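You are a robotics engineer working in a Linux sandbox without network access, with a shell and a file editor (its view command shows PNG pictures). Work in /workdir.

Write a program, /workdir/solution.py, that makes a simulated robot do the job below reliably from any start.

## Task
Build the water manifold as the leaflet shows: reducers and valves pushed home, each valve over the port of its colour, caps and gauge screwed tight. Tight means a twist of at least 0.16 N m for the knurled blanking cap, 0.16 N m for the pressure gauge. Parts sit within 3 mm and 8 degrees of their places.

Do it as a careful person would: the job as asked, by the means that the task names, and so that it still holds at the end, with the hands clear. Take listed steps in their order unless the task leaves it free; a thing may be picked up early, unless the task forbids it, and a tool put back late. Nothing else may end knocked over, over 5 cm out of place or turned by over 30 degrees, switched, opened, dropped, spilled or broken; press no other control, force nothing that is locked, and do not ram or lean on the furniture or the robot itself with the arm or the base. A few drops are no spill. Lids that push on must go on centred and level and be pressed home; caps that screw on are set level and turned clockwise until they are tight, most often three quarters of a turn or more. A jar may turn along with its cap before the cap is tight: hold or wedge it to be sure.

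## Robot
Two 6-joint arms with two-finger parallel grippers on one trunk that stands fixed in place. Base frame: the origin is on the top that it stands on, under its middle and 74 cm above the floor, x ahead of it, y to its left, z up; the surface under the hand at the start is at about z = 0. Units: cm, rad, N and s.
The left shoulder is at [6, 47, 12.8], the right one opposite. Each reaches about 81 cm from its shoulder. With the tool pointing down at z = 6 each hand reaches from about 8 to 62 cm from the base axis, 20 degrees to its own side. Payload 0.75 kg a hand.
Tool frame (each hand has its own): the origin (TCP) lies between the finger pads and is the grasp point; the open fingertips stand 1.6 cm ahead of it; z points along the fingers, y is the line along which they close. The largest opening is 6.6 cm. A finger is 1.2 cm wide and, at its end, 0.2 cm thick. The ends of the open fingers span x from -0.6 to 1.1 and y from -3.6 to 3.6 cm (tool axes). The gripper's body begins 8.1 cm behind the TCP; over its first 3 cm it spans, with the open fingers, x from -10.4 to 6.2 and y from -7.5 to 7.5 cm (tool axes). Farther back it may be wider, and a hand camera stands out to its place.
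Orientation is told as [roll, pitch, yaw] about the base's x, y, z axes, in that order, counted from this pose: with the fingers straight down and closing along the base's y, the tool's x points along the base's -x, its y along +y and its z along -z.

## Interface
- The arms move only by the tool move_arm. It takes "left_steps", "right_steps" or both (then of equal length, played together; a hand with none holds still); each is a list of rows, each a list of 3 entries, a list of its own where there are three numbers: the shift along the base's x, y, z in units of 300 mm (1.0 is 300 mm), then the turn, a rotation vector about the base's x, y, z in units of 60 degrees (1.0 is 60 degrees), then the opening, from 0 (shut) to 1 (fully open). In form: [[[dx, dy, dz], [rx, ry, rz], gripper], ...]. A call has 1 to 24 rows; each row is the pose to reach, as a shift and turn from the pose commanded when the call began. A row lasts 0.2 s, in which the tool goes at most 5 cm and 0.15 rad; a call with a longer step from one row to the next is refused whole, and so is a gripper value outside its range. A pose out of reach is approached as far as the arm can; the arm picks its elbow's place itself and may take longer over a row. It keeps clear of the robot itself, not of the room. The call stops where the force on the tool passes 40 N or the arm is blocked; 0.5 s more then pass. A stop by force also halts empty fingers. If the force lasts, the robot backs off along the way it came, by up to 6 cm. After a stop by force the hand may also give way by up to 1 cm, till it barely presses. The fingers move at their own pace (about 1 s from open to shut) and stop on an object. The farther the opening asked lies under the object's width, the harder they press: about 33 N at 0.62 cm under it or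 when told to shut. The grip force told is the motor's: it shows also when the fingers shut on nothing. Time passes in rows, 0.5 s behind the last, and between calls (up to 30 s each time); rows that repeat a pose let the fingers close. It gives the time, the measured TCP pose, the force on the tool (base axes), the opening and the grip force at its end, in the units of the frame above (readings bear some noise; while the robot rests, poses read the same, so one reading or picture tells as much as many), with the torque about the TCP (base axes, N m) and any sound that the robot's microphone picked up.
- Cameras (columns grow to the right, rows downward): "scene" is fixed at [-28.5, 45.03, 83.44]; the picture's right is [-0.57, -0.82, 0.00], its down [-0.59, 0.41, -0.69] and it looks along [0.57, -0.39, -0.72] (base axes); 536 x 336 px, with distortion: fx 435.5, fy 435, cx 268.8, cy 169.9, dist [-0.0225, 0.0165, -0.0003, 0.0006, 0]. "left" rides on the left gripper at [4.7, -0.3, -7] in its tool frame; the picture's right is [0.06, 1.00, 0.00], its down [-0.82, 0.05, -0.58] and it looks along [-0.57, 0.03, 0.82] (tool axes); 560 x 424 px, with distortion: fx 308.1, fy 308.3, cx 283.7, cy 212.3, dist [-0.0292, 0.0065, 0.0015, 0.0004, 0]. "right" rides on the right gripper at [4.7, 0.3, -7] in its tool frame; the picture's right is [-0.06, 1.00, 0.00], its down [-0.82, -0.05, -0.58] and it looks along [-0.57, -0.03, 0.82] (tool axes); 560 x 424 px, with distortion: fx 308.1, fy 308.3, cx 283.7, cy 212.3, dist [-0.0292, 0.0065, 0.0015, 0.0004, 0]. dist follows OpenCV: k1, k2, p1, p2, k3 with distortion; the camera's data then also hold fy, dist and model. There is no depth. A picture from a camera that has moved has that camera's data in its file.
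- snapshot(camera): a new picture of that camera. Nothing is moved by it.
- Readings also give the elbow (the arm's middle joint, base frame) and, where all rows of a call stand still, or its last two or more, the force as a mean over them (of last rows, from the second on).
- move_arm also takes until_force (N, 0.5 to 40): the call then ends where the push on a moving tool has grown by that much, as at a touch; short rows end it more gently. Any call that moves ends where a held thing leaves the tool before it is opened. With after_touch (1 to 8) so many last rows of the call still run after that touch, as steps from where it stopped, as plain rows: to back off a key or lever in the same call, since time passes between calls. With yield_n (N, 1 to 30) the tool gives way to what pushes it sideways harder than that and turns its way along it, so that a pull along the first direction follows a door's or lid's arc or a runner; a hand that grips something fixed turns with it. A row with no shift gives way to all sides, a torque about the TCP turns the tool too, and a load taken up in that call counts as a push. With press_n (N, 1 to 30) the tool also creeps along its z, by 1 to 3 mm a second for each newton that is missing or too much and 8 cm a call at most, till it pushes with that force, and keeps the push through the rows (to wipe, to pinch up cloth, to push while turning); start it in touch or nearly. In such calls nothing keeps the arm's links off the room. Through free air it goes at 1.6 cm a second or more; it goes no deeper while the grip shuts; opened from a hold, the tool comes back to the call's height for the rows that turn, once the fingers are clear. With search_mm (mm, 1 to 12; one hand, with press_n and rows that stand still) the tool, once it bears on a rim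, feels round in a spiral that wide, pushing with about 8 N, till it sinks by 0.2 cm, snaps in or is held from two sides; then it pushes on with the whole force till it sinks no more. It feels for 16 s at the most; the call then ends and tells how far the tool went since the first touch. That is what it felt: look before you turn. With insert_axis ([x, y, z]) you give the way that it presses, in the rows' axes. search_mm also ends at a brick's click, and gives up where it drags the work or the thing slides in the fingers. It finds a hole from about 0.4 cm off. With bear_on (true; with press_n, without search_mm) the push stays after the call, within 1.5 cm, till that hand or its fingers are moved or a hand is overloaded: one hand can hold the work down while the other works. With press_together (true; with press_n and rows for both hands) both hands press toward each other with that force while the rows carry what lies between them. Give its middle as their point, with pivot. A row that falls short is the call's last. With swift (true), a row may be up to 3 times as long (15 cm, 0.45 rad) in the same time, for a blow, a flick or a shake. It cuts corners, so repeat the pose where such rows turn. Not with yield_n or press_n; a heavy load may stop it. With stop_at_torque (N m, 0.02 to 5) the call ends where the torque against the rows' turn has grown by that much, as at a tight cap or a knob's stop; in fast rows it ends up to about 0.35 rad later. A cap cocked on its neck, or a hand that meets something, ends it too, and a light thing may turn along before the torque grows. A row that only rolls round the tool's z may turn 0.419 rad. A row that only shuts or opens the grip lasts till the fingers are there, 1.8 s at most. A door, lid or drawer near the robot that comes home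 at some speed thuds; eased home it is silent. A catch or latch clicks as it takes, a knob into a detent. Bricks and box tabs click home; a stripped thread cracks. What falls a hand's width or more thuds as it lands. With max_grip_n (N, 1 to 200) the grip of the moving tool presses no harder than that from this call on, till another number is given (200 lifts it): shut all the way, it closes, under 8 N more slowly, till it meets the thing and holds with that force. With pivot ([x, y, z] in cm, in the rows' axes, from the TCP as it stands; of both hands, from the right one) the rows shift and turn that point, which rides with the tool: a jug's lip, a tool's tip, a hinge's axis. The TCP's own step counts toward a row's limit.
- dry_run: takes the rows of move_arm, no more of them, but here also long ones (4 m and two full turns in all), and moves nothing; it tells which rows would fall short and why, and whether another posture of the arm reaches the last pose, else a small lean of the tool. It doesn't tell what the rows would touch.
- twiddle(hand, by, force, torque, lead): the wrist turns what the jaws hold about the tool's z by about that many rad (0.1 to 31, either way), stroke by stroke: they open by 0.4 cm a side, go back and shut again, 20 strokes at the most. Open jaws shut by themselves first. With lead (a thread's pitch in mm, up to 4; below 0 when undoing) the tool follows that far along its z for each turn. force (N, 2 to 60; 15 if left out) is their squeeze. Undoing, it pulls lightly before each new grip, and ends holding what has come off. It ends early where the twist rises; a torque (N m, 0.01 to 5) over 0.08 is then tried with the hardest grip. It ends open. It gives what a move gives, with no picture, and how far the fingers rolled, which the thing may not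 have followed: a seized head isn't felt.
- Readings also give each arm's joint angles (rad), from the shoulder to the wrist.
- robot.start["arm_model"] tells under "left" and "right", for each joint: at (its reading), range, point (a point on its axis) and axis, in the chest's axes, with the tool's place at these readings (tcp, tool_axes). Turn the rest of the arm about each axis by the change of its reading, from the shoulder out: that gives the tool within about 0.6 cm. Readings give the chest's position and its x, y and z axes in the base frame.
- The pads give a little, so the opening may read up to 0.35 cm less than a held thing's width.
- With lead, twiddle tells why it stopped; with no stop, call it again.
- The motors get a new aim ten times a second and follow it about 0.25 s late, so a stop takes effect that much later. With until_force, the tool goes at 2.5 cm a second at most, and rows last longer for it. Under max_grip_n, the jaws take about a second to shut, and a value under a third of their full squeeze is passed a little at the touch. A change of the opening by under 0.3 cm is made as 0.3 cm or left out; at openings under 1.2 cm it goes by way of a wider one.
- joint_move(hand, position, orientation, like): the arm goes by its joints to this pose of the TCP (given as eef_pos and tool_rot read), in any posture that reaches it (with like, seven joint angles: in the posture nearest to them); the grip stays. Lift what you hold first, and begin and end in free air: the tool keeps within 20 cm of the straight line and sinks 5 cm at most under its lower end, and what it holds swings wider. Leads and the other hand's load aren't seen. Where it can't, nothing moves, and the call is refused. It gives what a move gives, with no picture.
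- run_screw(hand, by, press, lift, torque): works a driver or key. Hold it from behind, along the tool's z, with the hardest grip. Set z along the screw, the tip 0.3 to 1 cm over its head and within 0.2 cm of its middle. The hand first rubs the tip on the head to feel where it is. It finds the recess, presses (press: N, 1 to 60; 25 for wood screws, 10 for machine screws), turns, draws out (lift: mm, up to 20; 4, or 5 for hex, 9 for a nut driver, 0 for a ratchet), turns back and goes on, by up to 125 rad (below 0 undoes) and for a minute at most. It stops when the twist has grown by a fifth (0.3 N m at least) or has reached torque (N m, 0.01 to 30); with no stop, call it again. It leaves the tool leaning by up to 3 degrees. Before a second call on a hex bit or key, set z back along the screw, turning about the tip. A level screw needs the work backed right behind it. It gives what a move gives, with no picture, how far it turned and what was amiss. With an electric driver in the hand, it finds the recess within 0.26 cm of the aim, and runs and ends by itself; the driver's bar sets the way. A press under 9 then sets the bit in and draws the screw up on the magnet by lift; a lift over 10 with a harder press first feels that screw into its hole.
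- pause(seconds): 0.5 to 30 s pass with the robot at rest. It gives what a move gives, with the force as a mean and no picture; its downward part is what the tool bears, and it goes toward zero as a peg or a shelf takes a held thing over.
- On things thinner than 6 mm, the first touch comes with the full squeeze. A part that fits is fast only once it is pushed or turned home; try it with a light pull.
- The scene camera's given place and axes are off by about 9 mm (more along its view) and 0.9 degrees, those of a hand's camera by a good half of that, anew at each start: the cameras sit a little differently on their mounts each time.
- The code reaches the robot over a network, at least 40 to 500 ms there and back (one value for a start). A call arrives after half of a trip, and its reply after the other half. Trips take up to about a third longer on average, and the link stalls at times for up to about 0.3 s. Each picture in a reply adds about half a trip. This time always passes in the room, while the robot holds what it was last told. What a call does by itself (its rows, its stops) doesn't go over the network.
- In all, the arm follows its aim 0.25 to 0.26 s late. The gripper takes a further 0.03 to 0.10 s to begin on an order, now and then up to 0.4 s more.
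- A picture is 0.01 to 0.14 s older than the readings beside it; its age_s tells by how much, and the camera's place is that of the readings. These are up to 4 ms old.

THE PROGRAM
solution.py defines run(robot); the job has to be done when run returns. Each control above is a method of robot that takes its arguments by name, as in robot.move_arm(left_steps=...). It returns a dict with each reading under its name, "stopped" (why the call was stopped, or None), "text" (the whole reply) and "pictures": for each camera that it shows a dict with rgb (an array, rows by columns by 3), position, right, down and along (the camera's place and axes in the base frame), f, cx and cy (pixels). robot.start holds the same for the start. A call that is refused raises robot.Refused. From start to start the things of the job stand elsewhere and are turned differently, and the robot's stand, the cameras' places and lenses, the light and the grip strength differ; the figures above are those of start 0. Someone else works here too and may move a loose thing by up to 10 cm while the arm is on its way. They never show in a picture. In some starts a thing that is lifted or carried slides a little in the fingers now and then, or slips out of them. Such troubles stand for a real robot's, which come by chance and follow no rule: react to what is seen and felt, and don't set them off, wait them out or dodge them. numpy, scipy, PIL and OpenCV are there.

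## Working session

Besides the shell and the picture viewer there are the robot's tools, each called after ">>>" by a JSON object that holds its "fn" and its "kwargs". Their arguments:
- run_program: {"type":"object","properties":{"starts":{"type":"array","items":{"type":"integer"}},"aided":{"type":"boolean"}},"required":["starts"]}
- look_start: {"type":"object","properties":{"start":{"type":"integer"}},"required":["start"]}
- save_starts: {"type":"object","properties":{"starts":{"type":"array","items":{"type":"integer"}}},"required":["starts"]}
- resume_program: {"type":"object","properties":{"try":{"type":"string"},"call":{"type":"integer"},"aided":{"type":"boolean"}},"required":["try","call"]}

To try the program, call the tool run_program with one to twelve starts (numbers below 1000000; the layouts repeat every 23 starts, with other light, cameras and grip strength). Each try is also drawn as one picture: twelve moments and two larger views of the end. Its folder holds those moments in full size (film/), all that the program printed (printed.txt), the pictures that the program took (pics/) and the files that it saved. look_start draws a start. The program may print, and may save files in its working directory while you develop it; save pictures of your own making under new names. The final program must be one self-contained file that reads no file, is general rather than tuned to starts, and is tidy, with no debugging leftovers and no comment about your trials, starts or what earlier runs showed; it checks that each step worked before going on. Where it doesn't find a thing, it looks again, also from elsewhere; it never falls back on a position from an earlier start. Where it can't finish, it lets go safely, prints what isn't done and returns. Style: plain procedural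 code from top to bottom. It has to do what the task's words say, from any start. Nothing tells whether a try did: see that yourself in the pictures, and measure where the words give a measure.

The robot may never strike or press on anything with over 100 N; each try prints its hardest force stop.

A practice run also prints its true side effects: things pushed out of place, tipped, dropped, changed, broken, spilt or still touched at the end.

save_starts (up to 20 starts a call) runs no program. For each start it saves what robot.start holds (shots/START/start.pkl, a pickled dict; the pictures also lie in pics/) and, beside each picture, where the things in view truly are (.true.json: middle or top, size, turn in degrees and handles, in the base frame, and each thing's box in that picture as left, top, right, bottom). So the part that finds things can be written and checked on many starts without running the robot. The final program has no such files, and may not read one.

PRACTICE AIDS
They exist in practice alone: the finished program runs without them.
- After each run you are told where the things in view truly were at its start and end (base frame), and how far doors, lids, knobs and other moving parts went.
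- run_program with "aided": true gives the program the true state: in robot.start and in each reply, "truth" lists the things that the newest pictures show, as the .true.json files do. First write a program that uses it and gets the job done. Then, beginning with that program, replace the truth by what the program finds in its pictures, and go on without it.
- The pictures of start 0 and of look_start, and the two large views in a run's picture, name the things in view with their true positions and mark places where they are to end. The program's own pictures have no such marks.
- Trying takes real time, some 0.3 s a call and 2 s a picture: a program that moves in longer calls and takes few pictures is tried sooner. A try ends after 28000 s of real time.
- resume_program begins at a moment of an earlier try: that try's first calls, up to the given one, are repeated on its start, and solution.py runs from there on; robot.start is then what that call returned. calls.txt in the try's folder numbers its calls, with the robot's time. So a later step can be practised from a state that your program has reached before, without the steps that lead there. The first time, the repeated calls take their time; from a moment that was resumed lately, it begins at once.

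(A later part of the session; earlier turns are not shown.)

```bash
cd /workdir && ls && wc -l src/* && cat mk.sh && cat src/10_arm*
```

```text
__pycache__
g.sh
lg.sh
mk.sh
pics
runs
shots
solution.py
src
start0
tmp
  272 src/10_arm.py
  169 src/20_camera.py
  119 src/30_manifold.py
  152 src/40_parts.py
  165 src/50_find.py
   89 src/60_clear.py
  151 src/70_plan.py
  105 src/75_survey.py
  193 src/80_handle.py
  304 src/85_mount.py
   77 src/90_run.py
 1796 total
#!/bin/bash
# ./mk.sh [extra files]: build solution.py from src plus extras
cd /workdir; cat src/*.py "$@" > solution.py; python -m py_compile solution.py && wc -l solution.py
import functools
import itertools

import cv2
import numpy as np
from scipy.optimize import least_squares
from scipy.spatial.transform import Rotation

# ---------------------------------------------------------------- kinematics

SIDE = {"left": 1, "right": -1}
OTHER = {"left": "right", "right": "left"}
UP = np.array([0.0, 0.0, 1.0])
TOOL_DOWN = np.diag([-1.0, 1.0, -1.0])
FLANGE = np.array([[0.0, 0.0, 1.0], [0.0, 1.0, 0.0], [-1.0, 0.0, 0.0]])
UPPER_ARM, ELBOW_OFFSET, FOREARM, HAND = 30.0, 5.955, 30.0, 19.98
JOINT_LOW = np.array([-2.9, -1.6, 0.42, -2.0, 0.25, -2.95])
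JOINT_HIGH = np.array([2.9, 1.15, 2.9, 2.0, 2.13, 2.95])
FULL_OPENING = 6.6
SHOULDER, ROLL = np.eye(6)[[1, 5]]
FRICTION = np.array([0.3, 0.0, 1.4, 0.11, 0.28, 0.04])  # N m a joint; the shoulder's grows with the arm's reach
SOFTNESS = np.radians([0.3, 0.35, 0.3, 1.6, 0.8, 3.0])  # rad per N m, within the friction
LOAD_SOFTNESS = np.radians([0.85, 0.22, 0.16, 0.9, 1.3, 6.0])  # and beyond it
SAG = np.radians([0.0, 0.0, 0.0, 0.0, 1.2, 0.0])


def turn(vector):
    return cv2.Rodrigues(np.asarray(vector, float))[0]


def turn_x(angle):
    return turn([angle, 0, 0])


def turn_y(angle):
    return turn([0, angle, 0])


def turn_z(angle):
    return turn([0, 0, angle])


def turn_vector(rot):
    return cv2.Rodrigues(np.ascontiguousarray(rot))[0].ravel()


def unit(vector):
    vector = np.asarray(vector, float)
    return vector / (np.linalg.norm(vector, axis=-1, keepdims=True) + 1e-12)


def frame(z, x):
    """Axes with this z, and with x as near to this x as can be."""
    z = unit(z)
    x = unit(x - z * np.dot(z, x))
    return np.c_[x, np.cross(z, x), z]


def chain(outer, inner):
    """The pose `inner`, which is told in the frame `outer`."""
    return outer[0] + outer[1] @ inner[0], outer[1] @ inner[1]


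def reverse(pose):
    return -pose[1].T @ pose[0], pose[1].T


def backed(pose, distance):
    """A tool pose drawn back along its fingers."""
    return pose[0] - distance * pose[1][:, 2], pose[1]


def shoulder(hand):
    return np.array([6.0, 47.0 * SIDE[hand], 12.8])


def links(hand, q):
    """Elbow, wrist, TCP, tool axes and joint axes at the six joint angles."""
    sign = -SIDE[hand]
    upper = turn_z(sign * q[0]) @ turn_y(q[1])
    elbow = shoulder(hand) + upper @ [ELBOW_OFFSET, 0, UPPER_ARM]
    fore = upper @ turn_y(q[2] - np.pi / 2)
    wrist = elbow + FOREARM * fore[:, 0]
    bent = fore @ turn_x(sign * q[3]) @ turn_y(q[4])
    rot = bent @ turn_x(sign * q[5]) @ FLANGE
    axes = np.array([sign * UP, upper[:, 1], upper[:, 1], sign * fore[:, 0], bent[:, 1], sign * bent[:, 0]])
    return elbow, wrist, wrist + HAND * rot[:, 2], rot, axes


def forward(hand, q):
    return links(hand, q)[2:4]


def inverse(hand, pos, rot):
    """Joint angles (elbow up, wrist bent down) for a pose; the arm stretches toward one that is too far."""
    sign = -SIDE[hand]
    wrist = pos - HAND * rot[:, 2] - shoulder(hand)
    upper, skew = np.hypot(ELBOW_OFFSET, UPPER_ARM), np.arctan2(ELBOW_OFFSET, UPPER_ARM)
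    bend = np.arccos(np.clip((wrist @ wrist - upper**2 - FOREARM**2) / (2 * upper * FOREARM), -1, 1))
    waist = np.arctan2(wrist[1], wrist[0])
    lift = np.arctan2(np.hypot(wrist[0], wrist[1]), wrist[2]) - skew
    lift -= np.arctan2(FOREARM * np.sin(bend), upper + FOREARM * np.cos(bend))
    m = (turn_z(waist) @ turn_y(lift + bend + skew - np.pi / 2)).T @ rot @ FLANGE.T
    return np.array([sign * waist, lift, bend + skew, sign * np.arctan2(m[1, 0], -m[2, 0]),
                     np.arccos(np.clip(m[0, 0], -1, 1)), sign * np.arctan2(m[0, 1], m[0, 2])])


def read_pose(reply, hand):
    rot = Rotation.from_euler("xyz", reply[hand + "_tool_rot"]).as_matrix() @ TOOL_DOWN
    return np.array(reply[hand + "_eef_pos"], float), rot


def joints(job, hand):
    """True joint angles: the readings plus the calibrated offsets."""
    return np.delete(job["reply"][hand + "_joint angles"], 2) + job[hand]["offset"]


def tool_pose(job, hand):
    return forward(hand, joints(job, hand))


def joints_for(hand, pos, rot):
    """Joint angles for a pose, or None where the arm can't take it with room to spare."""
    q, body = inverse(hand, np.asarray(pos, float), rot), pos - 8.4 * rot[:, 2]
    near_mount = np.linalg.norm(body - np.r_[shoulder(hand)[:2], np.clip(body[2], 0, 5.6)]) < 19.3
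    return q if np.all(q > JOINT_LOW) and np.all(q < JOINT_HIGH) and not near_mount else None


def joint_lag(job, hand):
    """How far each joint stands off its motor's aim, and how much of that friction alone can hold."""
    elbow, wrist, _, _, axes = links(hand, joints(job, hand))
    force, moment = job["reply"][hand + "_contact_force"], job["reply"][hand + "_moment"]
    levers = (wrist - [shoulder(hand), shoulder(hand), elbow]) / 100
    reach = np.hypot(*levers[0, :2])
    torque = np.r_[np.cross(axes[:3], levers) @ force, axes[3:] @ moment] - 1.75 * reach * SHOULDER
    friction = FRICTION + 5.0 * reach * SHOULDER
    held = np.clip(torque, -friction, friction)
    return SOFTNESS * held + LOAD_SOFTNESS * (torque - held), SOFTNESS * friction


# ---------------------------------------------------------------- moving


def send(job, hand, rows, **options):
    job["reply"] = job["robot"].move_arm(**{hand + "_steps": rows}, **options)
    job["heard"] += str(job["reply"].get("heard") or "")
    return job["reply"]


def row(job, hand, shift=(0, 0, 0), spin=(0, 0, 0)):
    return [[float(v) / 30 for v in shift], [float(v) / (np.pi / 3) for v in spin], job[hand]["opening"] / FULL_OPENING]


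def motor_aim(job, hand):
    return joints(job, hand) - joint_lag(job, hand)[0]


def rows_through(job, hand, start, aims):
    """Rows that take the motors' aim from start through these true joint angles."""
    offset = job[hand]["offset"] + SAG
    pos0, rot0 = forward(hand, start - offset)
    poses = [forward(hand, q - offset) for q in aims]
    return [row(job, hand, pos - pos0, turn_vector(rot @ rot0.T)) for pos, rot in poses]


def steps_between(hand, start, goal, stride=3.5):
    """Joint angles from start to goal, each a permitted row after the one before."""
    poses = [forward(hand, q) for q in np.linspace(start, goal, 9)]
    longest = max(max(np.linalg.norm(b[0] - a[0]) / stride, np.linalg.norm(turn_vector(b[1] @ a[1].T)) / 0.11)
                  for a, b in zip(poses, poses[1:]))
    return list(np.linspace(start, goal, int(8 * longest) + 2)[1:])


def follow(job, hand, waypoints, stride=3.5):
    """Take the motors' aim through joint-space waypoints."""
    aims, last = [], joints(job, hand)
    for q in waypoints:
        aims += steps_between(hand, last, q, stride)
        last = q
    aims.append(last)
    while aims:
        start = motor_aim(job, hand)
        aims = steps_between(hand, start, aims[0], 4.5) + aims[1:]
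        if send(job, hand, rows_through(job, hand, start, aims[:24]))["stopped"]:
            raise RuntimeError(f"the {hand} arm was stopped: {job['reply']['stopped']}")
        aims = aims[24:]


def nudge(job, hand, goal):
    """A short move in which each joint that has to turn is aimed past its friction."""
    start, (lag, band) = joints(job, hand), joint_lag(job, hand)
    lag, way = np.clip(lag, -1.3 * band, 1.3 * band), np.sign(goal - start)
    slack = np.maximum(band + way * lag, 0) * np.clip(abs(goal - start) / np.radians(0.12), 0, 1)
    follow(job, hand, [q - lag + way * slack for q in steps_between(hand, start, goal, 1.0)], 4.5)


def pose_error(hand, q, pos, rot):
    """How far the tool is off a pose: sideways counts in full, height and turn for less."""
    at, axes = forward(hand, q)
    return np.r_[(at - pos) * [1, 1, 0.5], 7 * turn_vector(axes @ rot.T)]


def easy_goal(hand, start, pos, rot, tolerance):
    """Joint angles for a pose nearby that leave the shoulder and elbow, which stick, alone where that will do."""
    goal = inverse(hand, pos, rot)
    slopes = np.array([pose_error(hand, goal + 1e-4 * step, pos, rot) for step in np.eye(6)]).T / 1e-4
    for still in ([1, 2], [1], [2]):
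        free, change = np.delete(np.arange(6), still), np.zeros(6)
        change[still] = (start - goal)[still]
        change[free] = np.linalg.lstsq(slopes[:, free], -slopes @ change, rcond=None)[0]
        if np.linalg.norm(slopes @ change) < min(0.7 * tolerance, 0.15):
            return goal + change
    return goal


def settle(job, hand, pos, rot, tolerance=0.13, tries=7):
    """Bring the tool straight to a pose nearby, to within the tolerance (cm) if it can; tells how far off it is."""
    for left in range(tries, -1, -1):
        off = np.linalg.norm(pose_error(hand, joints(job, hand), pos, rot))
        if off < tolerance or left == 0:
            return off
        nudge(job, hand, easy_goal(hand, joints(job, hand), pos, rot, tolerance))


def slide(job, hand, shift, tolerance=0.8):
    pos, rot = tool_pose(job, hand)
    return settle(job, hand, pos + shift, rot, tolerance, 3)


def relax(job, hand):
    """Stop pushing: leave each motor no more lag than its joint's friction holds."""
    lag, band = joint_lag(job, hand)
    if np.any(abs(lag) > 1.2 * band):
        follow(job, hand, [joints(job, hand) - np.clip(lag, -0.7 * band, 0.7 * band)])


def pushing(job, hand, q, force, rolled=0.0):
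    """The motors' aim at which a tool that is held at these joint angles pushes with this force, rolled clockwise."""
    elbow, wrist, pos, _, axes = links(hand, q)
    torque = np.cross(axes, (pos - [shoulder(hand), shoulder(hand), elbow, wrist, wrist, wrist]) / 100) @ force
    return q + LOAD_SOFTNESS * torque + joint_lag(job, hand)[1] * np.clip(torque, -1, 1) - SIDE[hand] * rolled * ROLL


def strain(job, hand, aims):
    """Take the motors' aim through these joint angles, a row each, while the work holds the tool; False if stopped."""
    start = motor_aim(job, hand)
    aims = steps_between(hand, start, aims[0], 1.0) + list(aims[1:])
    for first in range(0, len(aims), 24):
        if send(job, hand, rows_through(job, hand, aims[first - 1] if first else start, aims[first:first + 24]))["stopped"]:
            return False
    return True


def set_opening(job, hand, opening):
    job[hand]["opening"] = float(np.clip(opening, 0, FULL_OPENING))
    return send(job, hand, [row(job, hand)])[hand + "_grip_width"]


def press(job, hand, force, rows, **options):
    return send(job, hand, [row(job, hand)] * rows, press_n=force, **options)


def roll(job, hand, angle, step, **options):
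    """Turn the last joint alone, clockwise as seen from behind the tool where the angle is positive."""
    count = max(int(np.ceil(abs(angle) / step)), 1)
    axis = forward(hand, motor_aim(job, hand) - job[hand]["offset"] - SAG)[1][:, 2]
    return send(job, hand, [row(job, hand, spin=axis * angle * (k + 1) / count) for k in range(count)], **options)


def twist(job, hand):
    """The torque with which the work resists a clockwise roll."""
    return -float(np.dot(job["reply"][hand + "_moment"], tool_pose(job, hand)[1][:, 2]))
```

```bash
cd /workdir && cat src/70_plan* src/75_survey*
```

```text
# ---------------------------------------------------------------- choosing grasps and places

HOVER = 9.0


def grip_points(part, to_move):
    """Ways to pinch a resting part: (cost, point, closing direction, width, depths, most side lean, only to drag).

    A grip that is only to move the part needn't suit the hand-over or the screwing.
    """
    kind, (pos, rot) = kind_of(part["name"]), part["pose"]
    if kind not in LYING:
        height, width, depths = (1.1, 3.2, (0.65, 0.35)) if kind == "cap" else (2.2, 5.0, (0.8,))
        return [(0, np.r_[pos[:2], height], turn_z(yaw)[:, 1], width, depths, 0, False)
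                for yaw in np.radians(np.arange(0, 360, 15))]
    along = rot[:, 2]
    across = np.cross(along, UP)
    if kind == "reducer":
        spots = [(0, pos - 1.5 * along, across, 2.2, (0.75, 0.45), 20, False), (1, pos - 2.6 * along, across, 2.2, (0.75, 0.45), 20, False)]
        extra = [(2, pos - 0.6 * along, across, 2.2, (0.45,), 20, False), (3, pos + 1.3 * along, across, 1.5, (0.6, 0.35), 20, False),
                 (30, pos - 1.5 * along, across, 2.2, (-0.4,), 0, True)]
    else:
        middle = pos + 0.65 * rot[:, 0]
        spots = [(0, middle - 0.3 * along, across, 4.1, (0.85, 0.65), 10, False)]
        extra = [(3, pos, along, 5.6, (0.9, 0.5), 0, False), (30, middle, across, 4.1, (-0.3,), 0, True)]
    spots += extra if to_move else []
    return [(cost + flip, point, sign * closing, *rest) for cost, point, closing, *rest in spots for sign, flip in ((1, 0), (-1, 4))]


def likeness(pose, other):
    """From 1 for the same pose down to 0 for one that is far off."""
    return np.exp(-np.sum(((pose[0] - other[0]) / 3) ** 2) - np.sum((turn_vector(pose[1] @ other[1].T) / 0.4) ** 2))


def best_grasp(job, hand, part, to_move, world):
    """The best grasp of a resting part that the arm reaches and that touches nothing else, or None.

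    Grasps like those that have just gone wrong count as worse.
    """
    lying = kind_of(part["name"]) in LYING
    if np.linalg.norm(part["pose"][0] - shoulder(hand)) > 76:
        return None
    world = world[0], world[1][np.r_[np.linalg.norm(world[1][:-1, :3] - part["pose"][0], axis=1) < 24, True]]
    attitudes = [(cost + (pitch / 14) ** 2 + (lean / 10) ** 2, pitch, lean, *grip, drag)
                 for cost, *grip, most, drag in grip_points(part, to_move)
                 for pitch in ((0, 14, -14, 28, -28, 42, -42) if lying or to_move else (0,))
                 for lean in (0, 10, -10, 20, -20) if abs(lean) <= most]
    best, now = None, joints(job, hand)
    for cost, pitch, lean, point, closing, width, depths, drag in sorted(attitudes, key=lambda option: option[0]):
        if best and cost > best["cost"]:
            break
        rot = frame(-UP, np.cross(closing, -UP)) @ turn_x(np.radians(lean)) @ turn_y(np.radians(pitch))
        if lying and not to_move and rot[:, 2] @ part["pose"][1][:, 2] < -0.1:
            continue  # the hand would lean over the end that the other hand is to take
        for depth, (spare, aside) in itertools.product(depths, ((1.6, 0), (1.0, 0), (1.4, 0.4), (1.4, -0.4))):
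            opening = min(width + spare, FULL_OPENING)
            pose = point + rot @ [-0.3 * lying, aside, depth - 1.6], rot
            way = [joints_for(hand, *backed(pose, back)) for back in (HOVER, 0, 1.2, 3, 6)]
            if any(q is None for q in way):
                break
            gap = np.inf if (opening - width) / 2 - abs(aside) > 0.29 else 0.0
            for q in way:
                gap = min(gap, clearance(world, arm_balls(hand, q, opening))) if gap > 0.1 else gap
            total = (cost + 2 * (1.6 - spare) + 3 * abs(aside) + 3 * (depths[0] - depth) + 25 * max(0.6 - gap, 0) ** 2
                     + 0.1 * np.linalg.norm(way[0] - now) + 3 * max(0.7 - way[0][2], 0)
                     + sum(7 * likeness(pose, missed) for missed in job[hand]["missed"]))
            if gap > 0.1 and (best is None or total < best["cost"]):
                best = dict(cost=total, pose=pose, opening=opening, width=width, drag=drag,
                            in_hand=chain(reverse((pose[0] - aside * rot[:, 1], rot)), part["pose"]))
    return best


def within_reach(hand, pose, pivot):
    """A tool pose, leant about a point toward the shoulder as little as is needed for the arm to reach it."""
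    hinge = np.cross(unit((pivot - shoulder(hand)) * [1, 1, 0]), UP)
    leant = [chain((pivot, turn(lean * hinge)), (pose[0] - pivot, pose[1])) for lean in np.radians(np.arange(0, 31, 3))]
    return next((option for option in leant if joints_for(hand, option[0] + 0.7 * UP, option[1]) is not None), pose)


def reaches(job, hand, name, station):
    """Whether an arm can set a part onto a station with its tool upright."""
    pos = seated_part(job, name, station)["pose"][0] + 5.5 * UP
    return joints_for(hand, pos, TOOL_DOWN) is not None


def pickers(job, name, station):
    """The hands that may pick a part for a station: what lies has to go through a hand-over."""
    return [OTHER[hand] if kind_of(name) in LYING else hand for hand in SIDE if reaches(job, hand, name, station)]


def free_place(job, hand, part, in_hand, opening, takers, world):
    """Where a hand can put a part down so that one of the takers, if any, can pick it for use: its pose, or None."""
    ground = world[0][1:], world[1]
    spots = []
    for spot in level_grid((4, 54, -34, 34.1), 2.0, part["pose"][0][2]).reshape(-1, 3):
        far = max(np.linalg.norm(spot - shoulder(hand)), min(np.linalg.norm(spot - shoulder(taker)) for taker in takers or [hand]))
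        if far < 72:
            room = min(clearance(ground, np.array([[*spot, 0]])), clearance(ground, np.array([[*spot[:2], 13, 4]])) + 1)
            spots.append((max(far - 56, 0) + 0.03 * far - min(room, 8), room, spot))
    for _, room, spot in sorted(spots, key=lambda option: option[0])[:60]:
        options = []
        for yaw in np.radians(np.arange(0, 360, 30)):
            placed = dict(part, pose=(spot, turn_z(yaw) @ part["pose"][1]))
            way = [joints_for(hand, *backed(chain(placed["pose"], reverse(in_hand)), back)) for back in (0, 3, HOVER)]
            if any(q is None for q in way) or clearance(ground, spine(placed)) < 1.5:
                continue
            if min(clearance(ground, arm_balls(hand, q, opening)) for q in way) > 0.8:
                if not takers:
                    return placed["pose"]
                grasps = [best_grasp(job, taker, placed, False, world) for taker in takers]
                options += [(grasp["cost"], placed["pose"]) for grasp in grasps if grasp and grasp["cost"] < 9]
                if options and kind_of(part["name"]) not in LYING:
                    break
        if options:
            return min(options, key=lambda option: option[0])[1]
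    return None


def taker_pose(name, part_pose, side=1):
    """The pose of a hand that holds a reducer or valve by its upper end, with its camera on the part's +x side."""
    kind = kind_of(name)
    return chain(part_pose, (np.array([-0.15 * side, 0, 2.5 if kind == "reducer" else 2.7]), np.diag([side, -side, -1.0])))


def plan_hand_over(job, giver):
    """Where the giver is to hold its part out, and on which side of it the taker's camera is to be."""
    taker, held, world = OTHER[giver], job[giver]["holds"], surroundings(job)
    plans = []
    for x, z, azimuth, tilt in itertools.product((30, 25, 35), (24, 28), (-25, -45, 0), (45, 35, 55)):
        toward = turn_z(np.radians(azimuth) * SIDE[giver]) @ [0, -SIDE[giver], 0]
        axis = toward * np.sin(np.radians(tilt)) + UP * np.cos(np.radians(tilt))
        own = frame(held["pose"][1][:, 2], np.array([0, 0, 1.0]))
        rot = frame(axis, toward) @ own.T
        pose = np.array([x, 0, z]) - rot @ held["pose"][0], rot
        giving = [joints_for(giver, *backed(pose, back)) for back in (0, 7)]
        for side in (1,) if held["name"] in COLOURS else (1, -1):
            grip = taker_pose(held["name"], chain(pose, held["pose"]), side)
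            taking = [joints_for(taker, *backed(grip, back)) for back in (0, 8)]
            if any(q is None for q in giving + taking):
                continue
            gives, takes = present_balls(job, giver, giving[0]), arm_balls(taker, taking[0], 4.6)
            room = min(clearance(world, gives), clearance(world, takes), 4.0)
            apart = gap_between(arm_balls(giver, giving[0], job["reply"][giver + "_grip_width"]), takes)
            slack = min(np.min(np.r_[q - JOINT_LOW, JOINT_HIGH - q]) for q in giving + taking)
            if room > 1.5 and apart > -0.5:
                plans.append((room + 6 * min(slack, 0.35) - abs(tilt - 45) / 30 - abs(x - 30) / 20 - z / 40, pose, side))
    if not plans:
        raise RuntimeError("no place for the hand-over")
    return max(plans, key=lambda plan: plan[0])[1:]


# ---------------------------------------------------------------- looking over the bench

# The left hand's lookouts as x, y, z (cm), yaw and lean (degrees); the right hand's are their mirror images.
LOOKOUTS = ((30, 44, 26, -8, 20), (40, 28, 25, -60, 10), (27, 9, 25, -10, 14), (20, 16, 21, -71, 0),
            (25, 18, 30, -116, 16), (22, 9, 28, 160, 20), (19, 26, 28, -175, 15))
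LOOKOUT_SHIFTS = ((0, 0, 0), (-3, 4, 4), (4, 6, 2))


def lookouts(hand, shift):
    side = SIDE[hand]
    poses = [(np.add((x, y, z), shift) * [1.0, side, 1], turn_z(np.radians(side * yaw)) @ turn_y(np.radians(lean)) @ TOOL_DOWN)
             for x, y, z, yaw, lean in LOOKOUTS]
    return [within_reach(hand, pose, pose[0]) for pose in poses]


def manifold_lookouts(job, hand, count=6):
    """Poses from which a hand's camera sees the manifold, in postures as unlike as can be."""
    draws, world, options = np.random.default_rng(0), surroundings(job), []
    for _ in range(600):
        target = on_manifold(job["manifold"], [-1, draws.uniform(-12, 12), 4])
        rot = turn([*draws.uniform(-0.5, 0.5, 2), 0]) @ turn_z(draws.uniform(-np.pi, np.pi)) @ TOOL_DOWN
        pos = target - rot @ (draws.uniform(20, 28) * unit([-0.35, 0, 0.94]) + job[hand]["seat"][:3])
        q = joints_for(hand, pos, rot)
        if q is not None and q[4] > 0.5 and clearance(world, arm_balls(hand, q, FULL_OPENING)) > 4:
            options.append(q)
    chosen = options[:1]
    while 0 < len(chosen) < count:
        chosen.append(max(options, key=lambda q: min(np.linalg.norm((q - c) * [2, 2, 2, 2, 2, 0.6]) for c in chosen)))
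    return [forward(hand, q) for q in sorted(chosen, key=lambda q: q[5])]


def tour(job, hand, poses, camera):
    """Views from those of the poses that an empty hand can take safely."""
    views = []
    set_opening(job, hand, FULL_OPENING)
    for pose in poses:
        q = joints_for(hand, *pose)
        if q is not None and clearance(surroundings(job), present_balls(job, hand, q)) > 1.5:
            travel(job, hand, pose)
            views.append(camera(job, hand))
    park(job, hand)
    return views


def take_stock(job, views):
    job["scenery"], job["parts"] = find_scenery(job, views), []
    for part in find_parts(job, views):
        known = sum(other["name"] == part["name"] for other in job["parts"] + job["mounted"])
        if known < (len(COLOURS) if part["name"] in ALIKE else 1) or part["score"] > 0.62:
            job["parts"].append(part)


def first_survey(job):
    """Find the manifold, calibrate the arms on it, and find everything else."""
    views = []
    for hand in SIDE:
        park(job, hand)
    for shift in LOOKOUT_SHIFTS:
        views += [view for hand in SIDE for view in tour(job, hand, lookouts(hand, shift), take_picture)]
        if calibrate(job, views) > 0.6:
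            break
    else:
        raise RuntimeError("the manifold isn't found")
    take_stock(job, views)
    close = [view for hand in SIDE for view in tour(job, hand, manifold_lookouts(job, hand), take_picture)]
    calibrate(job, views + close)
    take_stock(job, views)


def look_round(job):
    """Look over the whole bench again, from other places than the last time."""
    job["rounds"] += 1
    shift = LOOKOUT_SHIFTS[job["rounds"] % len(LOOKOUT_SHIFTS)]
    for hand in SIDE:
        park(job, hand)
    take_stock(job, [view for hand in SIDE for view in tour(job, hand, lookouts(hand, shift), look)])


def search(job, name):
    for _ in LOOKOUT_SHIFTS:
        look_round(job)
        if any(part["name"] == name for part in job["parts"]):
            return
    raise RuntimeError(f"no loose {label(name)} is to be seen")


def update_parts(job, view, centre, reach=14):
    """Bring the list of loose parts up to date with what a close view shows round a place."""
    def plain(part):
        pixels = project(view, spine(part)[:, :3])
        return np.mean(in_picture(view, pixels, 8) & (sample(view["fingers"], pixels) == 0)) > 0.9

    def gone(part):
        paint = cv2.dilate(view["masks"][PAINT[part["name"]]].astype(np.uint8), np.ones((9, 9)))
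        bare = view["masks"]["wood"] & (paint == 0) & (view["fingers"] == 0)
        return sample(bare.astype(np.uint8), project(view, spine(part)[:, :3])).mean() > 0.6

    def replaced(old):
        return any(gap_between(spine(old), spine(new)) < -0.7 or old["name"] == new["name"] not in ALIKE for new in found)

    area = (centre[0] - reach, centre[0] + reach, centre[1] - reach, centre[1] + reach)
    found = [part for part in find_parts(job, [view], area) if part["score"] > 0.65 and plain(part)]
    job["parts"] = found + [part for part in job["parts"] if not gone(part) and not replaced(part)]
```

```bash
cd /workdir && cat src/80_handle* src/90_run*
```

```text
# ---------------------------------------------------------------- picking, moving and handing over

SURE = 0.4


def grip(job, hand, width):
    """Shut the fingers; tells whether they met a thing of about this width."""
    return abs(set_opening(job, hand, 0) - (width - 0.12)) < 0.4


def look_at_held(job, hand):
    """Measure how the held part sits in the fingers now; returns the view, with that part masked."""
    held = job[hand]["holds"]
    if job["reply"][hand + "_grip_width"] < 0.8:
        raise RuntimeError(f"the {label(held['name'])} slipped out of the {hand} hand")
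    view = look(job, hand)
    for scale in (1, 2.5):
        pose, sureness = locate(view, held["name"], chain(view["tool"], held["pose"]), view["tool"][1],
                                scale * np.array([0.3, 0.08, 0.3]), scale * np.array([1.5, 6, 2]))
        if sureness > SURE:
            held["pose"] = chain(reverse(view["tool"]), pose)
            mask_balls(view, spine(dict(held, pose=pose)))
            return view
    raise RuntimeError(f"the {label(held['name'])} isn't seen in the {hand} hand")


def withdraw(job, hand, opening, distance):
    """Let go, and draw the hand back along its fingers."""
    relax(job, hand)
    set_opening(job, hand, opening)
    job[hand]["holds"] = None
    slide(job, hand, -distance * tool_pose(job, hand)[1][:, 2], 1.5)


def choose_grasp(job, parts, hands, to_move):
    """The best of all grasps of these parts with these hands, as (hand, part, to_move, grasp), or None."""
    options = [(hand, part, to_move, best_grasp(job, hand, part, to_move, surroundings(job, part)))
               for part in parts for hand in hands]
    return min([option for option in options if option[3]], key=lambda option: option[3]["cost"], default=None)


def find_again(job, hand, part):
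    """Look for a loose part where it was seen last; returns it as it lies now, or None."""
    view = look(job, hand)
    update_parts(job, view, part["pose"][0])
    near = [other for other in job["parts"]
            if other["name"] == part["name"] and np.linalg.norm(other["pose"][0] - part["pose"][0]) < 3]
    for candidate in near:
        pose, sureness = locate_resting(view, candidate)
        if sureness > SURE:
            candidate["pose"] = pose
            return candidate
        job["parts"] = [other for other in job["parts"] if other is not candidate]
    job["refuted"].append((part["name"], part["pose"][0]))
    return None


def take(job, hand, part, to_move, grasp):
    """Take a loose part off the bench, unless it has been moved or can only be dragged into the open."""
    for _ in range(3):
        hover = backed(grasp["pose"], HOVER)
        set_opening(job, hand, grasp["opening"])
        travel(job, hand, hover)
        part = find_again(job, hand, part)
        grasp = part and best_grasp(job, hand, part, to_move, surroundings(job, part))
        if not grasp:
            return
        if np.linalg.norm(turn_vector(hover[1].T @ grasp["pose"][1])) < 0.2:
            break
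    set_opening(job, hand, grasp["opening"])
    settle(job, hand, *backed(grasp["pose"], HOVER), 1.0)
    settle(job, hand, *backed(grasp["pose"], 2.6), 0.3)
    seen, sureness = locate_resting(look(job, hand), part)
    moved = seen[0] - part["pose"][0]
    there = sureness > SURE and np.linalg.norm(moved) < 0.7
    if not (there and settle(job, hand, grasp["pose"][0] + moved, grasp["pose"][1]) < 0.4 and grip(job, hand, grasp["width"])):
        withdraw(job, hand, grasp["opening"], HOVER)
    elif grasp["drag"]:
        away = 3 * unit((part["pose"][0] - on_manifold(job["manifold"], [0, 0, 0])) * [1, 0, 0])
        slide(job, hand, away, 0.4)
        withdraw(job, hand, grasp["opening"], HOVER)
        find_again(job, hand, dict(part, pose=(part["pose"][0] + away, part["pose"][1])))
    else:
        job["parts"] = [other for other in job["parts"] if other is not part]
        purpose = "move" if to_move else "pass" if kind_of(part["name"]) in LYING else "mount"
        job[hand]["holds"] = dict(name=part["name"], pose=grasp["in_hand"], lay=part["pose"], opening=grasp["opening"],
                                  purpose=purpose, offers=0)
        slide(job, hand, 3 * UP)
        slide(job, hand, -5 * grasp["pose"][1][:, 2], 1.5)
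        look_at_held(job, hand)


def pick(job, hand, part, to_move, grasp):
    """Try a grasp, and remember it if it has come to nothing."""
    park(job, OTHER[hand])
    try:
        take(job, hand, part, to_move, grasp)
    finally:
        job[hand]["missed"] = [] if job[hand]["holds"] else job[hand]["missed"] + [grasp["pose"]]


def put_down(job, hand, takers):
    """Lay the held part on a free spot from which one of the takers can pick it for use."""
    held = job[hand]["holds"]
    for _ in range(3):
        world = surroundings(job, more=[seated_part(job, name, station) for name, station in STEPS])
        pose = free_place(job, hand, dict(held, pose=held["lay"]), held["pose"], held["opening"], takers, world)
        if pose is None:
            break
        travel(job, hand, backed(chain(pose, reverse(held["pose"])), HOVER))
        update_parts(job, look_at_held(job, hand), pose[0])
        placed = dict(name=held["name"], pose=pose)
        if gap_between(spine(placed), surroundings(job)[1]) > 1.2:
            tool = chain(pose, reverse(held["pose"]))
            settle(job, hand, *backed(tool, 2), 0.5)
            down = settle(job, hand, *tool, 0.2, 2) < 0.45
            if down:
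                job["parts"].append(placed)
                return withdraw(job, hand, held["opening"], HOVER)
            job["scenery"].append(box(pose[0], [2, 2, 1]))  # something unseen is in the way
            relax(job, hand)
            slide(job, hand, HOVER * UP)
    raise RuntimeError(f"no free spot for the {label(held['name'])}")


def clear_the_way(job):
    """Move the parts that the hands could no longer get at once the manifold is built up."""
    stacks = [seated_part(job, name, station) for name, station in STEPS]

    def hemmed_in(part):
        grasps = [best_grasp(job, hand, part, False, surroundings(job, part, stacks)) for hand in SIDE]
        return part["name"] != "gauge" and not any(grasp and grasp["cost"] < 16 for grasp in grasps)

    for _ in range(10):
        for hand in SIDE:
            if job[hand]["holds"]:
                name = job[hand]["holds"]["name"]
                put_down(job, hand, pickers(job, name, name) if name in COLOURS else list(SIDE))
        choice = choose_grasp(job, [part for part in job["parts"] if hemmed_in(part)], SIDE, True)
        if choice is None:
            return
        pick(job, *choice)


def hand_over(job, giver):
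    """Pass a reducer or valve to the other hand, which takes it end on by its upper end."""
    taker, held = OTHER[giver], job[giver]["holds"]
    name = held["name"]
    width = TOP_WIDTH[kind_of(name)]
    pose, side = plan_hand_over(job, giver)
    travel(job, giver, pose)
    look_at_held(job, giver)
    part = chain(tool_pose(job, giver), held["pose"])
    set_opening(job, taker, width + 2.1)
    travel(job, taker, backed(taker_pose(name, part, side), 7))
    for back, spread in ((3.4, 0.4), (0, 0.2)):
        part, sureness = locate(look(job, taker), name, part, part[1], [spread] * 3, [2, 2, 3])
        if sureness < SURE:
            raise RuntimeError(f"the {taker} hand doesn't see the {label(name)} that is held out to it")
        settle(job, taker, *backed(taker_pose(name, part, side), back), 0.15 + 0.04 * back)
    if not grip(job, taker, width):
        withdraw(job, taker, width + 2.1, 7)
        raise RuntimeError(f"the {taker} hand missed the {label(name)}")
    standing = (-BOTTOM[kind_of(name)] * UP, np.eye(3))
    job[taker]["holds"] = dict(name=name, pose=chain(reverse(taker_pose(name, part, side)), part), lay=standing,
                               opening=width + 2.1, purpose="mount", offers=0)
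    withdraw(job, giver, job["reply"][giver + "_grip_width"] + 1.8, 7)
    park(job, giver)


def fetch(job, name, station):
    """Get a part upright into a hand that reaches the station; returns that hand."""
    hands = pickers(job, name, station)
    for _ in range(10):
        holder = next((hand for hand in SIDE if job[hand]["holds"]), None)
        parts = [part for part in job["parts"] if part["name"] == name]
        if holder is None and not parts:
            search(job, name)
        elif holder is None:
            choice = choose_grasp(job, parts, hands, False) or choose_grasp(job, parts, SIDE, True)
            if choice is None:
                raise RuntimeError(f"the {label(name)} can't be gripped where it lies")
            pick(job, *choice)
        elif job[holder]["holds"]["purpose"] == "move" or job[holder]["holds"]["offers"] == 2:
            put_down(job, holder, hands)
        elif job[holder]["holds"]["purpose"] == "pass":
            job[holder]["holds"]["offers"] += 1
            hand_over(job, holder)
        else:
            return holder
    raise RuntimeError(f"the {label(name)} couldn't be picked up")


# ---------------------------------------------------------------- the job


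def new_job(robot):
    unseen_bench = box([24.5, 0, 0], [12.5, 33, 8])
    job = dict(robot=robot, reply=robot.start, heard="", manifold=None, parts=[], mounted=[], done=[], refuted=[], rounds=0,
               scenery=STAND + [UNSEEN_LEAFLET, unseen_bench])
    for hand in SIDE:
        job[hand] = dict(offset=np.zeros(6), mount=np.zeros(6), gain=np.ones(3), holds=None, opening=FULL_OPENING, missed=[])
    return job


def mount(job, name, station):
    """Do one step of the leaflet, or what is left of it."""
    part = top_part(job, station)
    if part is None or part["name"] != name:
        part = set_on(job, fetch(job, name, station), station)
    if kind_of(name) in LYING:
        push_home(job, part["hand"], part)
    else:
        screw_tight(job, part["hand"], part)
    job["done"].append((name, station))


def back_off(job):
    """After a mishap: take the hands off the work, and forget a part that is no longer held."""
    for hand in SIDE:
        relax(job, hand)
        if job[hand]["holds"] and job["reply"][hand + "_grip_width"] < 0.8:
            job[hand]["holds"] = None
        if not job[hand]["holds"] and job[hand]["opening"] == 0:
            set_opening(job, hand, job["reply"][hand + "_grip_width"] + 1.6)
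        if clearance(surroundings(job), present_balls(job, hand, joints(job, hand))) < 2:
            slide(job, hand, -5 * tool_pose(job, hand)[1][:, 2], 1.5)


def persist(job, step, *arguments):
    """Carry out a step, and take it up again after each mishap, a few times over."""
    for attempt in range(6):
        try:
            if attempt:
                back_off(job)
                if not any(job[hand]["holds"] for hand in SIDE) and job["manifold"] is not None:
                    look_round(job)
            return step(job, *arguments)
        except (RuntimeError, job["robot"].Refused) as mishap:
            print("mishap:", mishap)
    raise RuntimeError("too many mishaps in one step")


def let_go(job):
    """Put down what is still held, and take both hands away."""
    for hand in SIDE:
        if job[hand]["holds"]:
            put_down(job, hand, [])
    for hand in SIDE:
        park(job, hand)


def run(robot):
    job = new_job(robot)
    try:
        persist(job, first_survey)
        persist(job, clear_the_way)
        for name, station in STEPS:
            persist(job, mount, name, station)
    except RuntimeError as trouble:
        print("giving up:", trouble)
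    try:
        back_off(job)
        persist(job, let_go)
    except (RuntimeError, robot.Refused) as trouble:
        print("the hands aren't clear:", trouble)
    undone = [f"{label(name)} ({station})" for name, station in STEPS if (name, station) not in job["done"]]
    print("not done: " + ", ".join(undone) if undone else "the manifold is built")
```

```bash
cd /workdir && cat src/85_mount*
```

```text
# ---------------------------------------------------------------- mounting

STROKE = 5.5
SNUG, TIGHT = 0.12, 0.3  # N m as read; tight is well over the 0.16 that is asked, since friction shows in the reading
BEARING, WEDGE = 8.0, 15.0  # N down on a cap, and sideways


def upright(job, hand, foot, wound=False):
    """The tool pose that has the held part upright with its lower end at a point.

    A valve's lever points to the labels; a wound wrist has a whole stroke before it.
    """
    name, (pos, rot) = job[hand]["holds"]["name"], job[hand]["holds"]["pose"]
    kind = kind_of(name)
    own = frame(rot[:, 2] if kind in LYING else -UP, rot[:, 0] if kind == "valve" else np.array([1.0, 0, 0]))
    tool = turn_z(job["manifold"][2] + np.pi) @ own.T
    if wound:
        tool = wound_back(hand, foot + 2 * UP, STROKE / 2)
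    return foot - tool @ (pos + BOTTOM[kind] * rot[:, 2]), tool


def wound_back(hand, pos, angle):
    """The axes of an upright tool at a place, with the last joint turned back from its middle by an angle."""
    q = inverse(hand, pos, TOOL_DOWN)
    return forward(hand, np.r_[q[:5], SIDE[hand] * angle])[1]


def top_part(job, station):
    return next((part for part in job["mounted"][::-1] if part["station"] == station), None)


def known_mouth(job, station):
    """The middle of the port, stud, reducer or valve that takes the next part at a station."""
    below = top_part(job, station)
    if below:
        return below["pose"][0] + SHAPES[kind_of(below["name"])][-1][1] * below["pose"][1][:, 2]
    return on_manifold(job["manifold"], [0, STATIONS[station], STUD_TOP if station == "stud" else RING_TOP])


def locate_mounted(view, part, kind=None):
    kind = "plugged" if part["name"] == "reducer" else kind
    return locate(view, part["name"], part["pose"], np.eye(3), [0.25, 0.25, 0.08], [0.5, 0.5, 4], kind)


def seen_mouth(job, view, station):
    """The mouth of a station as a view shows it, or None."""
    below = top_part(job, station)
    if below:
        (pos, rot), sureness = locate_mounted(view, below)
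        return pos + SHAPES[kind_of(below["name"])][-1][1] * rot[:, 2] if sureness > SURE else None

    def outline(values, view):
        points, tangents, visible = manifold_outline(values, view)
        return points + values[3] * UP, tangents, visible & (np.linalg.norm((points - mouth)[:, :2], axis=1) < 13)

    mouth, start = known_mouth(job, station), np.r_[job["manifold"], 0]
    fits = [fit_outline([view], outline, start, np.array([0.3, 0.3, 0.005, 0.15]), (4, 3, 2, 2), start + [x, y, 0, 0])
            for x in (0, 0.25, -0.25) for y in (0, 0.25, -0.25)]
    values, share, met = max(fits, key=lambda fit: fit[2])
    return on_manifold(values, [0, STATIONS[station], mouth[2] + values[3]]) if share > 0.55 and met > 30 else None


def sight_mouth(job, hand, station):
    """Look past the held part at the mouth of a station; returns where that is."""
    name, mouth = job[hand]["holds"]["name"], known_mouth(job, station)
    for aside in (3, -3, 4):
        foot = mouth + [-1, aside * SIDE[hand], 7 if name == "gauge" else 5]
        travel(job, hand, within_reach(hand, upright(job, hand, foot), mouth))
        seen = seen_mouth(job, look_at_held(job, hand), station)
        if seen is not None:
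            return seen
    raise RuntimeError(f"the place for the {label(name)} isn't seen")


def enter(job, hand, station):
    """Lower the held part into or over the mouth of a station, feeling for it if need be; returns that mouth."""
    name = job[hand]["holds"]["name"]
    for _ in range(4):
        mouth = sight_mouth(job, hand, station)
        touch, rot = upright(job, hand, mouth, kind_of(name) not in LYING)
        travel(job, hand, (touch + 2.2 * UP, rot))
        settle(job, hand, touch + 0.5 * UP, rot, 0.11, 8)
        nudge(job, hand, inverse(hand, touch - 0.6 * UP, rot))
        if tool_pose(job, hand)[0][2] > touch[2] - 0.33:
            press(job, hand, 8, 6, search_mm=4)
        sunk = touch - tool_pose(job, hand)[0]
        if sunk[2] > 0.33 and np.linalg.norm(sunk[:2]) < 0.6:
            return mouth
        relax(job, hand)
        slide(job, hand, 3 * UP)
    raise RuntimeError(f"the {label(name)} doesn't go onto its place")


def work_in(job, hand, home):
    """Push the gripped reducer or valve down till it snaps, turning it to and fro so that it can't jam."""
    pos, rot = tool_pose(job, hand)[0], frame(-UP, tool_pose(job, hand)[1][:, 0])
    for force in (13, 16, 19, 22):
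        q = inverse(hand, np.r_[pos[:2], max(tool_pose(job, hand)[0][2] - 0.5, home - 0.6)], rot)
        ramp = [pushing(job, hand, q, -force * share * UP) for share in (0.4, 0.7)]
        wiggle = [pushing(job, hand, q, -force * UP, 0.1 * k) for k in (0, 1, 2, 1, 0, -1, -2, -1, 0, 1, 1, 0, 0)]
        if not strain(job, hand, ramp + wiggle + ramp[:1]) or snapped(job):
            return


def set_on(job, hand, station):
    """Set the held part into its place and start it there: push a reducer or valve in, bed a cap or gauge on its thread."""
    name, in_hand = job[hand]["holds"]["name"], job[hand]["holds"]["pose"][0]
    part = dict(seated_part(job, name, station), hand=hand)
    job["heard"] = ""
    part["pose"][0][:2] = enter(job, hand, station)[:2]
    job["mounted"].append(part)
    job[hand]["holds"] = None
    if kind_of(name) in LYING:
        work_in(job, hand, part["pose"][0][2] + in_hand[2])
        withdraw(job, hand, TOP_WIDTH[kind_of(name)] + 2.1, 4)
    else:
        press(job, hand, 5, 5)
    return part


def view_from_above(job, hand, part, aside=0):
    top = part["pose"][0] + SHAPES[kind_of(part["name"])][-1][1] * UP
    set_opening(job, hand, FULL_OPENING)
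    travel(job, hand, within_reach(hand, (top + [-1.5, aside * SIDE[hand], 6], TOOL_DOWN), top))
    return look(job, hand)


def check_in_place(job, hand, part):
    """Make sure by a look that a part stands at its station."""
    for aside in (0, 2.5, -2.5):
        pose, sureness = locate_mounted(view_from_above(job, hand, part, aside), part)
        if sureness > SURE:
            part["pose"][0][:2] = pose[0][:2]
            return
    job["mounted"].pop()
    raise RuntimeError(f"the {label(part['name'])} isn't on its place")


def snapped(job):
    """Whether the part was heard to snap home, and not to pop out again since."""
    return job["heard"].rfind("snap") > job["heard"].rfind("pop")


def push_home(job, hand, part):
    """Push a reducer by its shoulder or a valve by its rim with the fingertips, unless it has snapped home already.

    One that has crept home without a sound is known by how low the fingertips get.
    """
    check_in_place(job, hand, part)
    if snapped(job):
        return
    opening, height = (1.6, 0.3) if part["name"] == "reducer" else (1.9, 2.8)
    pos = part["pose"][0] + [0.27, 0, height + 1.6]
    travel(job, hand, (np.r_[pos[:2], known_mouth(job, part["station"])[2] + 4], TOOL_DOWN))
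    set_opening(job, hand, opening + 0.8)
    settle(job, hand, pos + 1.6 * UP, TOOL_DOWN)
    set_opening(job, hand, opening)
    for force in (24, 28, 31):
        shares = (0, 0.2, 0.4, 0.6, 0.8, 0.9, 1, 1, 1, 1, 0.5)
        if not strain(job, hand, [pushing(job, hand, inverse(hand, pos, TOOL_DOWN), -force * k * UP) for k in shares]) or snapped(job):
            break
    home = snapped(job) or abs(tool_pose(job, hand)[0][2] - pos[2]) < 0.3
    withdraw(job, hand, opening + 1.5, 6)
    check_in_place(job, hand, part)
    if not home:
        raise RuntimeError(f"the {label(part['name'])} doesn't go home")


def take_hold(job, hand, part, wound):
    """Grip a cap or gauge on its thread anew, with the wrist turned back by an angle."""
    width = TOP_WIDTH[part["name"]]
    pos = part["pose"][0] + 1.3 * UP
    relax(job, hand)
    set_opening(job, hand, width + 1.6)
    at, rot = tool_pose(job, hand)
    if np.linalg.norm(at - pos) > 2:
        travel(job, hand, (pos + 3.5 * UP, wound_back(hand, pos, wound)))
    else:
        if at[2] < pos[2] - 0.3 or np.linalg.norm((at - pos)[:2]) > 0.4:
            settle(job, hand, pos, frame(-UP, rot[:, 0]), 0.25)
        roll(job, hand, SIDE[hand] * joints(job, hand)[5] - wound, 0.4)
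    settle(job, hand, pos, wound_back(hand, pos, wound))
    if not grip(job, hand, width):
        withdraw(job, hand, width + 1.6, 4)
        check_in_place(job, hand, part)
        raise RuntimeError(f"the {hand} hand missed the {part['name']} on its thread")


def steady_twist(job, hand):
    send(job, hand, [row(job, hand)] * 5)
    return twist(job, hand)


def turn_till_snug(job, hand):
    """Turn the gripped cap or gauge on as far as the wrist goes; tells whether it has come up against its seat.

    The hand bears down meanwhile, as a valve that turns along with its cap would otherwise ride up on its reducer.
    """
    def bear_down(*angles):
        strain(job, hand, [pushing(job, hand, np.r_[q[:5], joints(job, hand)[5]], -BEARING * UP, angle) for angle in angles])

    pos, rot = tool_pose(job, hand)
    q = inverse(hand, pos, frame(-UP, rot[:, 0]))
    bear_down(0)
    for _ in range(5):
        room = STROKE / 2 + SIDE[hand] * joints(job, hand)[5]
        if room < 0.2:
            break
        if roll(job, hand, min(room, 2.75), 0.115, stop_at_torque=0.06)["stopped"]:
            bear_down(0, 0.05, 0.1)
        if twist(job, hand) > 0.8 * SNUG and steady_twist(job, hand) > SNUG:
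            return True
    return False


def tighten_gauge(job, hand, gauge):
    """Turn a snug gauge on in small steps; tells whether it has got tight."""
    take_hold(job, hand, gauge, 0.35)
    for _ in range(14):
        roll(job, hand, 0.04, 0.04)
        if steady_twist(job, hand) > TIGHT:
            withdraw(job, hand, FULL_OPENING, 4)
            check_in_place(job, hand, gauge)
            return True
    return False


def lever_yaw(view, name, pos):
    """Which way the lever of a capped valve points in a view from above, and how plainly it shows there."""
    corners = [[LEVER[j, 0], 1.06 * LEVER[k, 1], LEVER[1, 2]] for j, k in ((0, 0), (0, 1), (1, 1), (1, 0))]
    rim, tangents = joined([segment(corners[k - 1], corners[k], 8) for k in (0, 2, 3)])
    face, paint = (rim + np.mean(corners, 0)) / 2, view["masks"][PAINT[name]].astype(np.float32)
    yaws, ratings = np.radians(np.arange(360)), []
    for yaw in yaws:
        pixels, ahead, inside = (project(view, points @ turn_z(yaw).T + pos) for points in (rim, rim + 0.01 * tangents, face))
        off, strength = find_edges(view, pixels, unit(ahead - pixels)[:, ::-1] * [1, -1], 3)
        ratings.append(sample(paint, inside).mean() * np.mean(np.minimum(strength, 1) / (1 + (off / 3) ** 2)))
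    return yaws[np.argmax(ratings)], max(ratings)


def lever_error(job, hand, cap):
    """By what angle the lever of the valve under a cap has to be turned clockwise to point to the labels."""
    pos, spread = cap["pose"][0], np.full(3, 0.3)
    set_opening(job, hand, FULL_OPENING)
    for wound in (-1.3, 0.0, 1.3):
        rot = wound_back(hand, pos, wound) @ turn_y(np.radians(15))
        travel(job, hand, within_reach(hand, (pos + 16 * UP - rot @ job[hand]["seat"][:3], rot), pos))
        view = look(job, hand)
        edges = edge_scorer(view, "cap", (pos, np.eye(3)), 1.5)
        shift, share, _ = fit_outline([view], lambda values, view: part_outline("cap", pos + values, np.eye(3), view), np.zeros(3),
                                      spread, (3, 2, 2), best_guess(lambda tries: edges(tries, 0 * tries), spread, 600))
        yaw, plainness = lever_yaw(view, cap["station"], pos + shift - (SEATED["cap"] - SEATED["valve"]) * UP)
        if share > SURE and plainness > 0.3:
            return (yaw - job["manifold"][2]) % (2 * np.pi) - np.pi
    raise RuntimeError(f"the capped {label(cap['station'])} isn't seen")


def turn_valve(job, hand, cap, stages):
    """Turn a valve by its seated cap through stages of (push down, push aside, angle); returns the lever's error then."""
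    take_hold(job, hand, cap, stages[-1][2] / 2)
    pos, rot = tool_pose(job, hand)
    q, across = inverse(hand, pos, frame(-UP, rot[:, 0])), unit(np.cross(UP, pos - shoulder(hand)))
    rows = [np.linspace(a, b, int(np.max(abs(np.subtract(b, a)) / [6, 4, 0.07])) + 2)[1:]
            for a, b in zip([(0, 0, 0)] + stages, stages)]
    strain(job, hand, [pushing(job, hand, q, aside * across - down * UP, angle) for down, aside, angle in np.concatenate(rows)])
    withdraw(job, hand, TOP_WIDTH["cap"] + 1.6, 4)
    return lever_error(job, hand, cap)


def tighten_cap(job, hand, cap):
    """Tighten a snug cap, and turn the valve's lever back to the labels; tells whether both have worked.

    The valve turns along with its cap before that is tight, so it is wedged on its reducer by a push from the side.
    A lever that is dragged along shows that the cap is on its seat, and one that follows it back that it holds.
    """
    error = turn_valve(job, hand, cap, [(BEARING, 0, 0), (BEARING, 0, 0.2), (BEARING, WEDGE, 0.2), (BEARING, WEDGE, 0.8),
                                        (BEARING, 0, 0.8)])
    if -10 < np.degrees(error) < 25:
        return False
    for _ in range(4):
        before, angle = error, error + 0.03 * np.sign(error)
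        error = turn_valve(job, hand, cap, [(BEARING, 0, 0), (BEARING, 0, angle), (BEARING, 0, angle), (BEARING, 0, error)])
        if abs(error) < np.radians(4):
            return True
        if abs(error) > 0.6 * abs(before) + np.radians(3):
            break
    return False


def screw_tight(job, hand, part):
    """Run a cap or gauge down its thread, stroke by stroke, and tighten it."""
    name = part["name"]
    tighten = tighten_cap if name == "cap" else tighten_gauge
    for stroke in range(10):
        if job[hand]["opening"] > 0:
            take_hold(job, hand, part, STROKE / 2)
        if (turn_till_snug(job, hand) or stroke > 5) and tighten(job, hand, part):
            return
        if job[hand]["opening"] == 0:
            relax(job, hand)
            set_opening(job, hand, TOP_WIDTH[name] + 1.6)
    raise RuntimeError(f"the {name} doesn't get tight")
```

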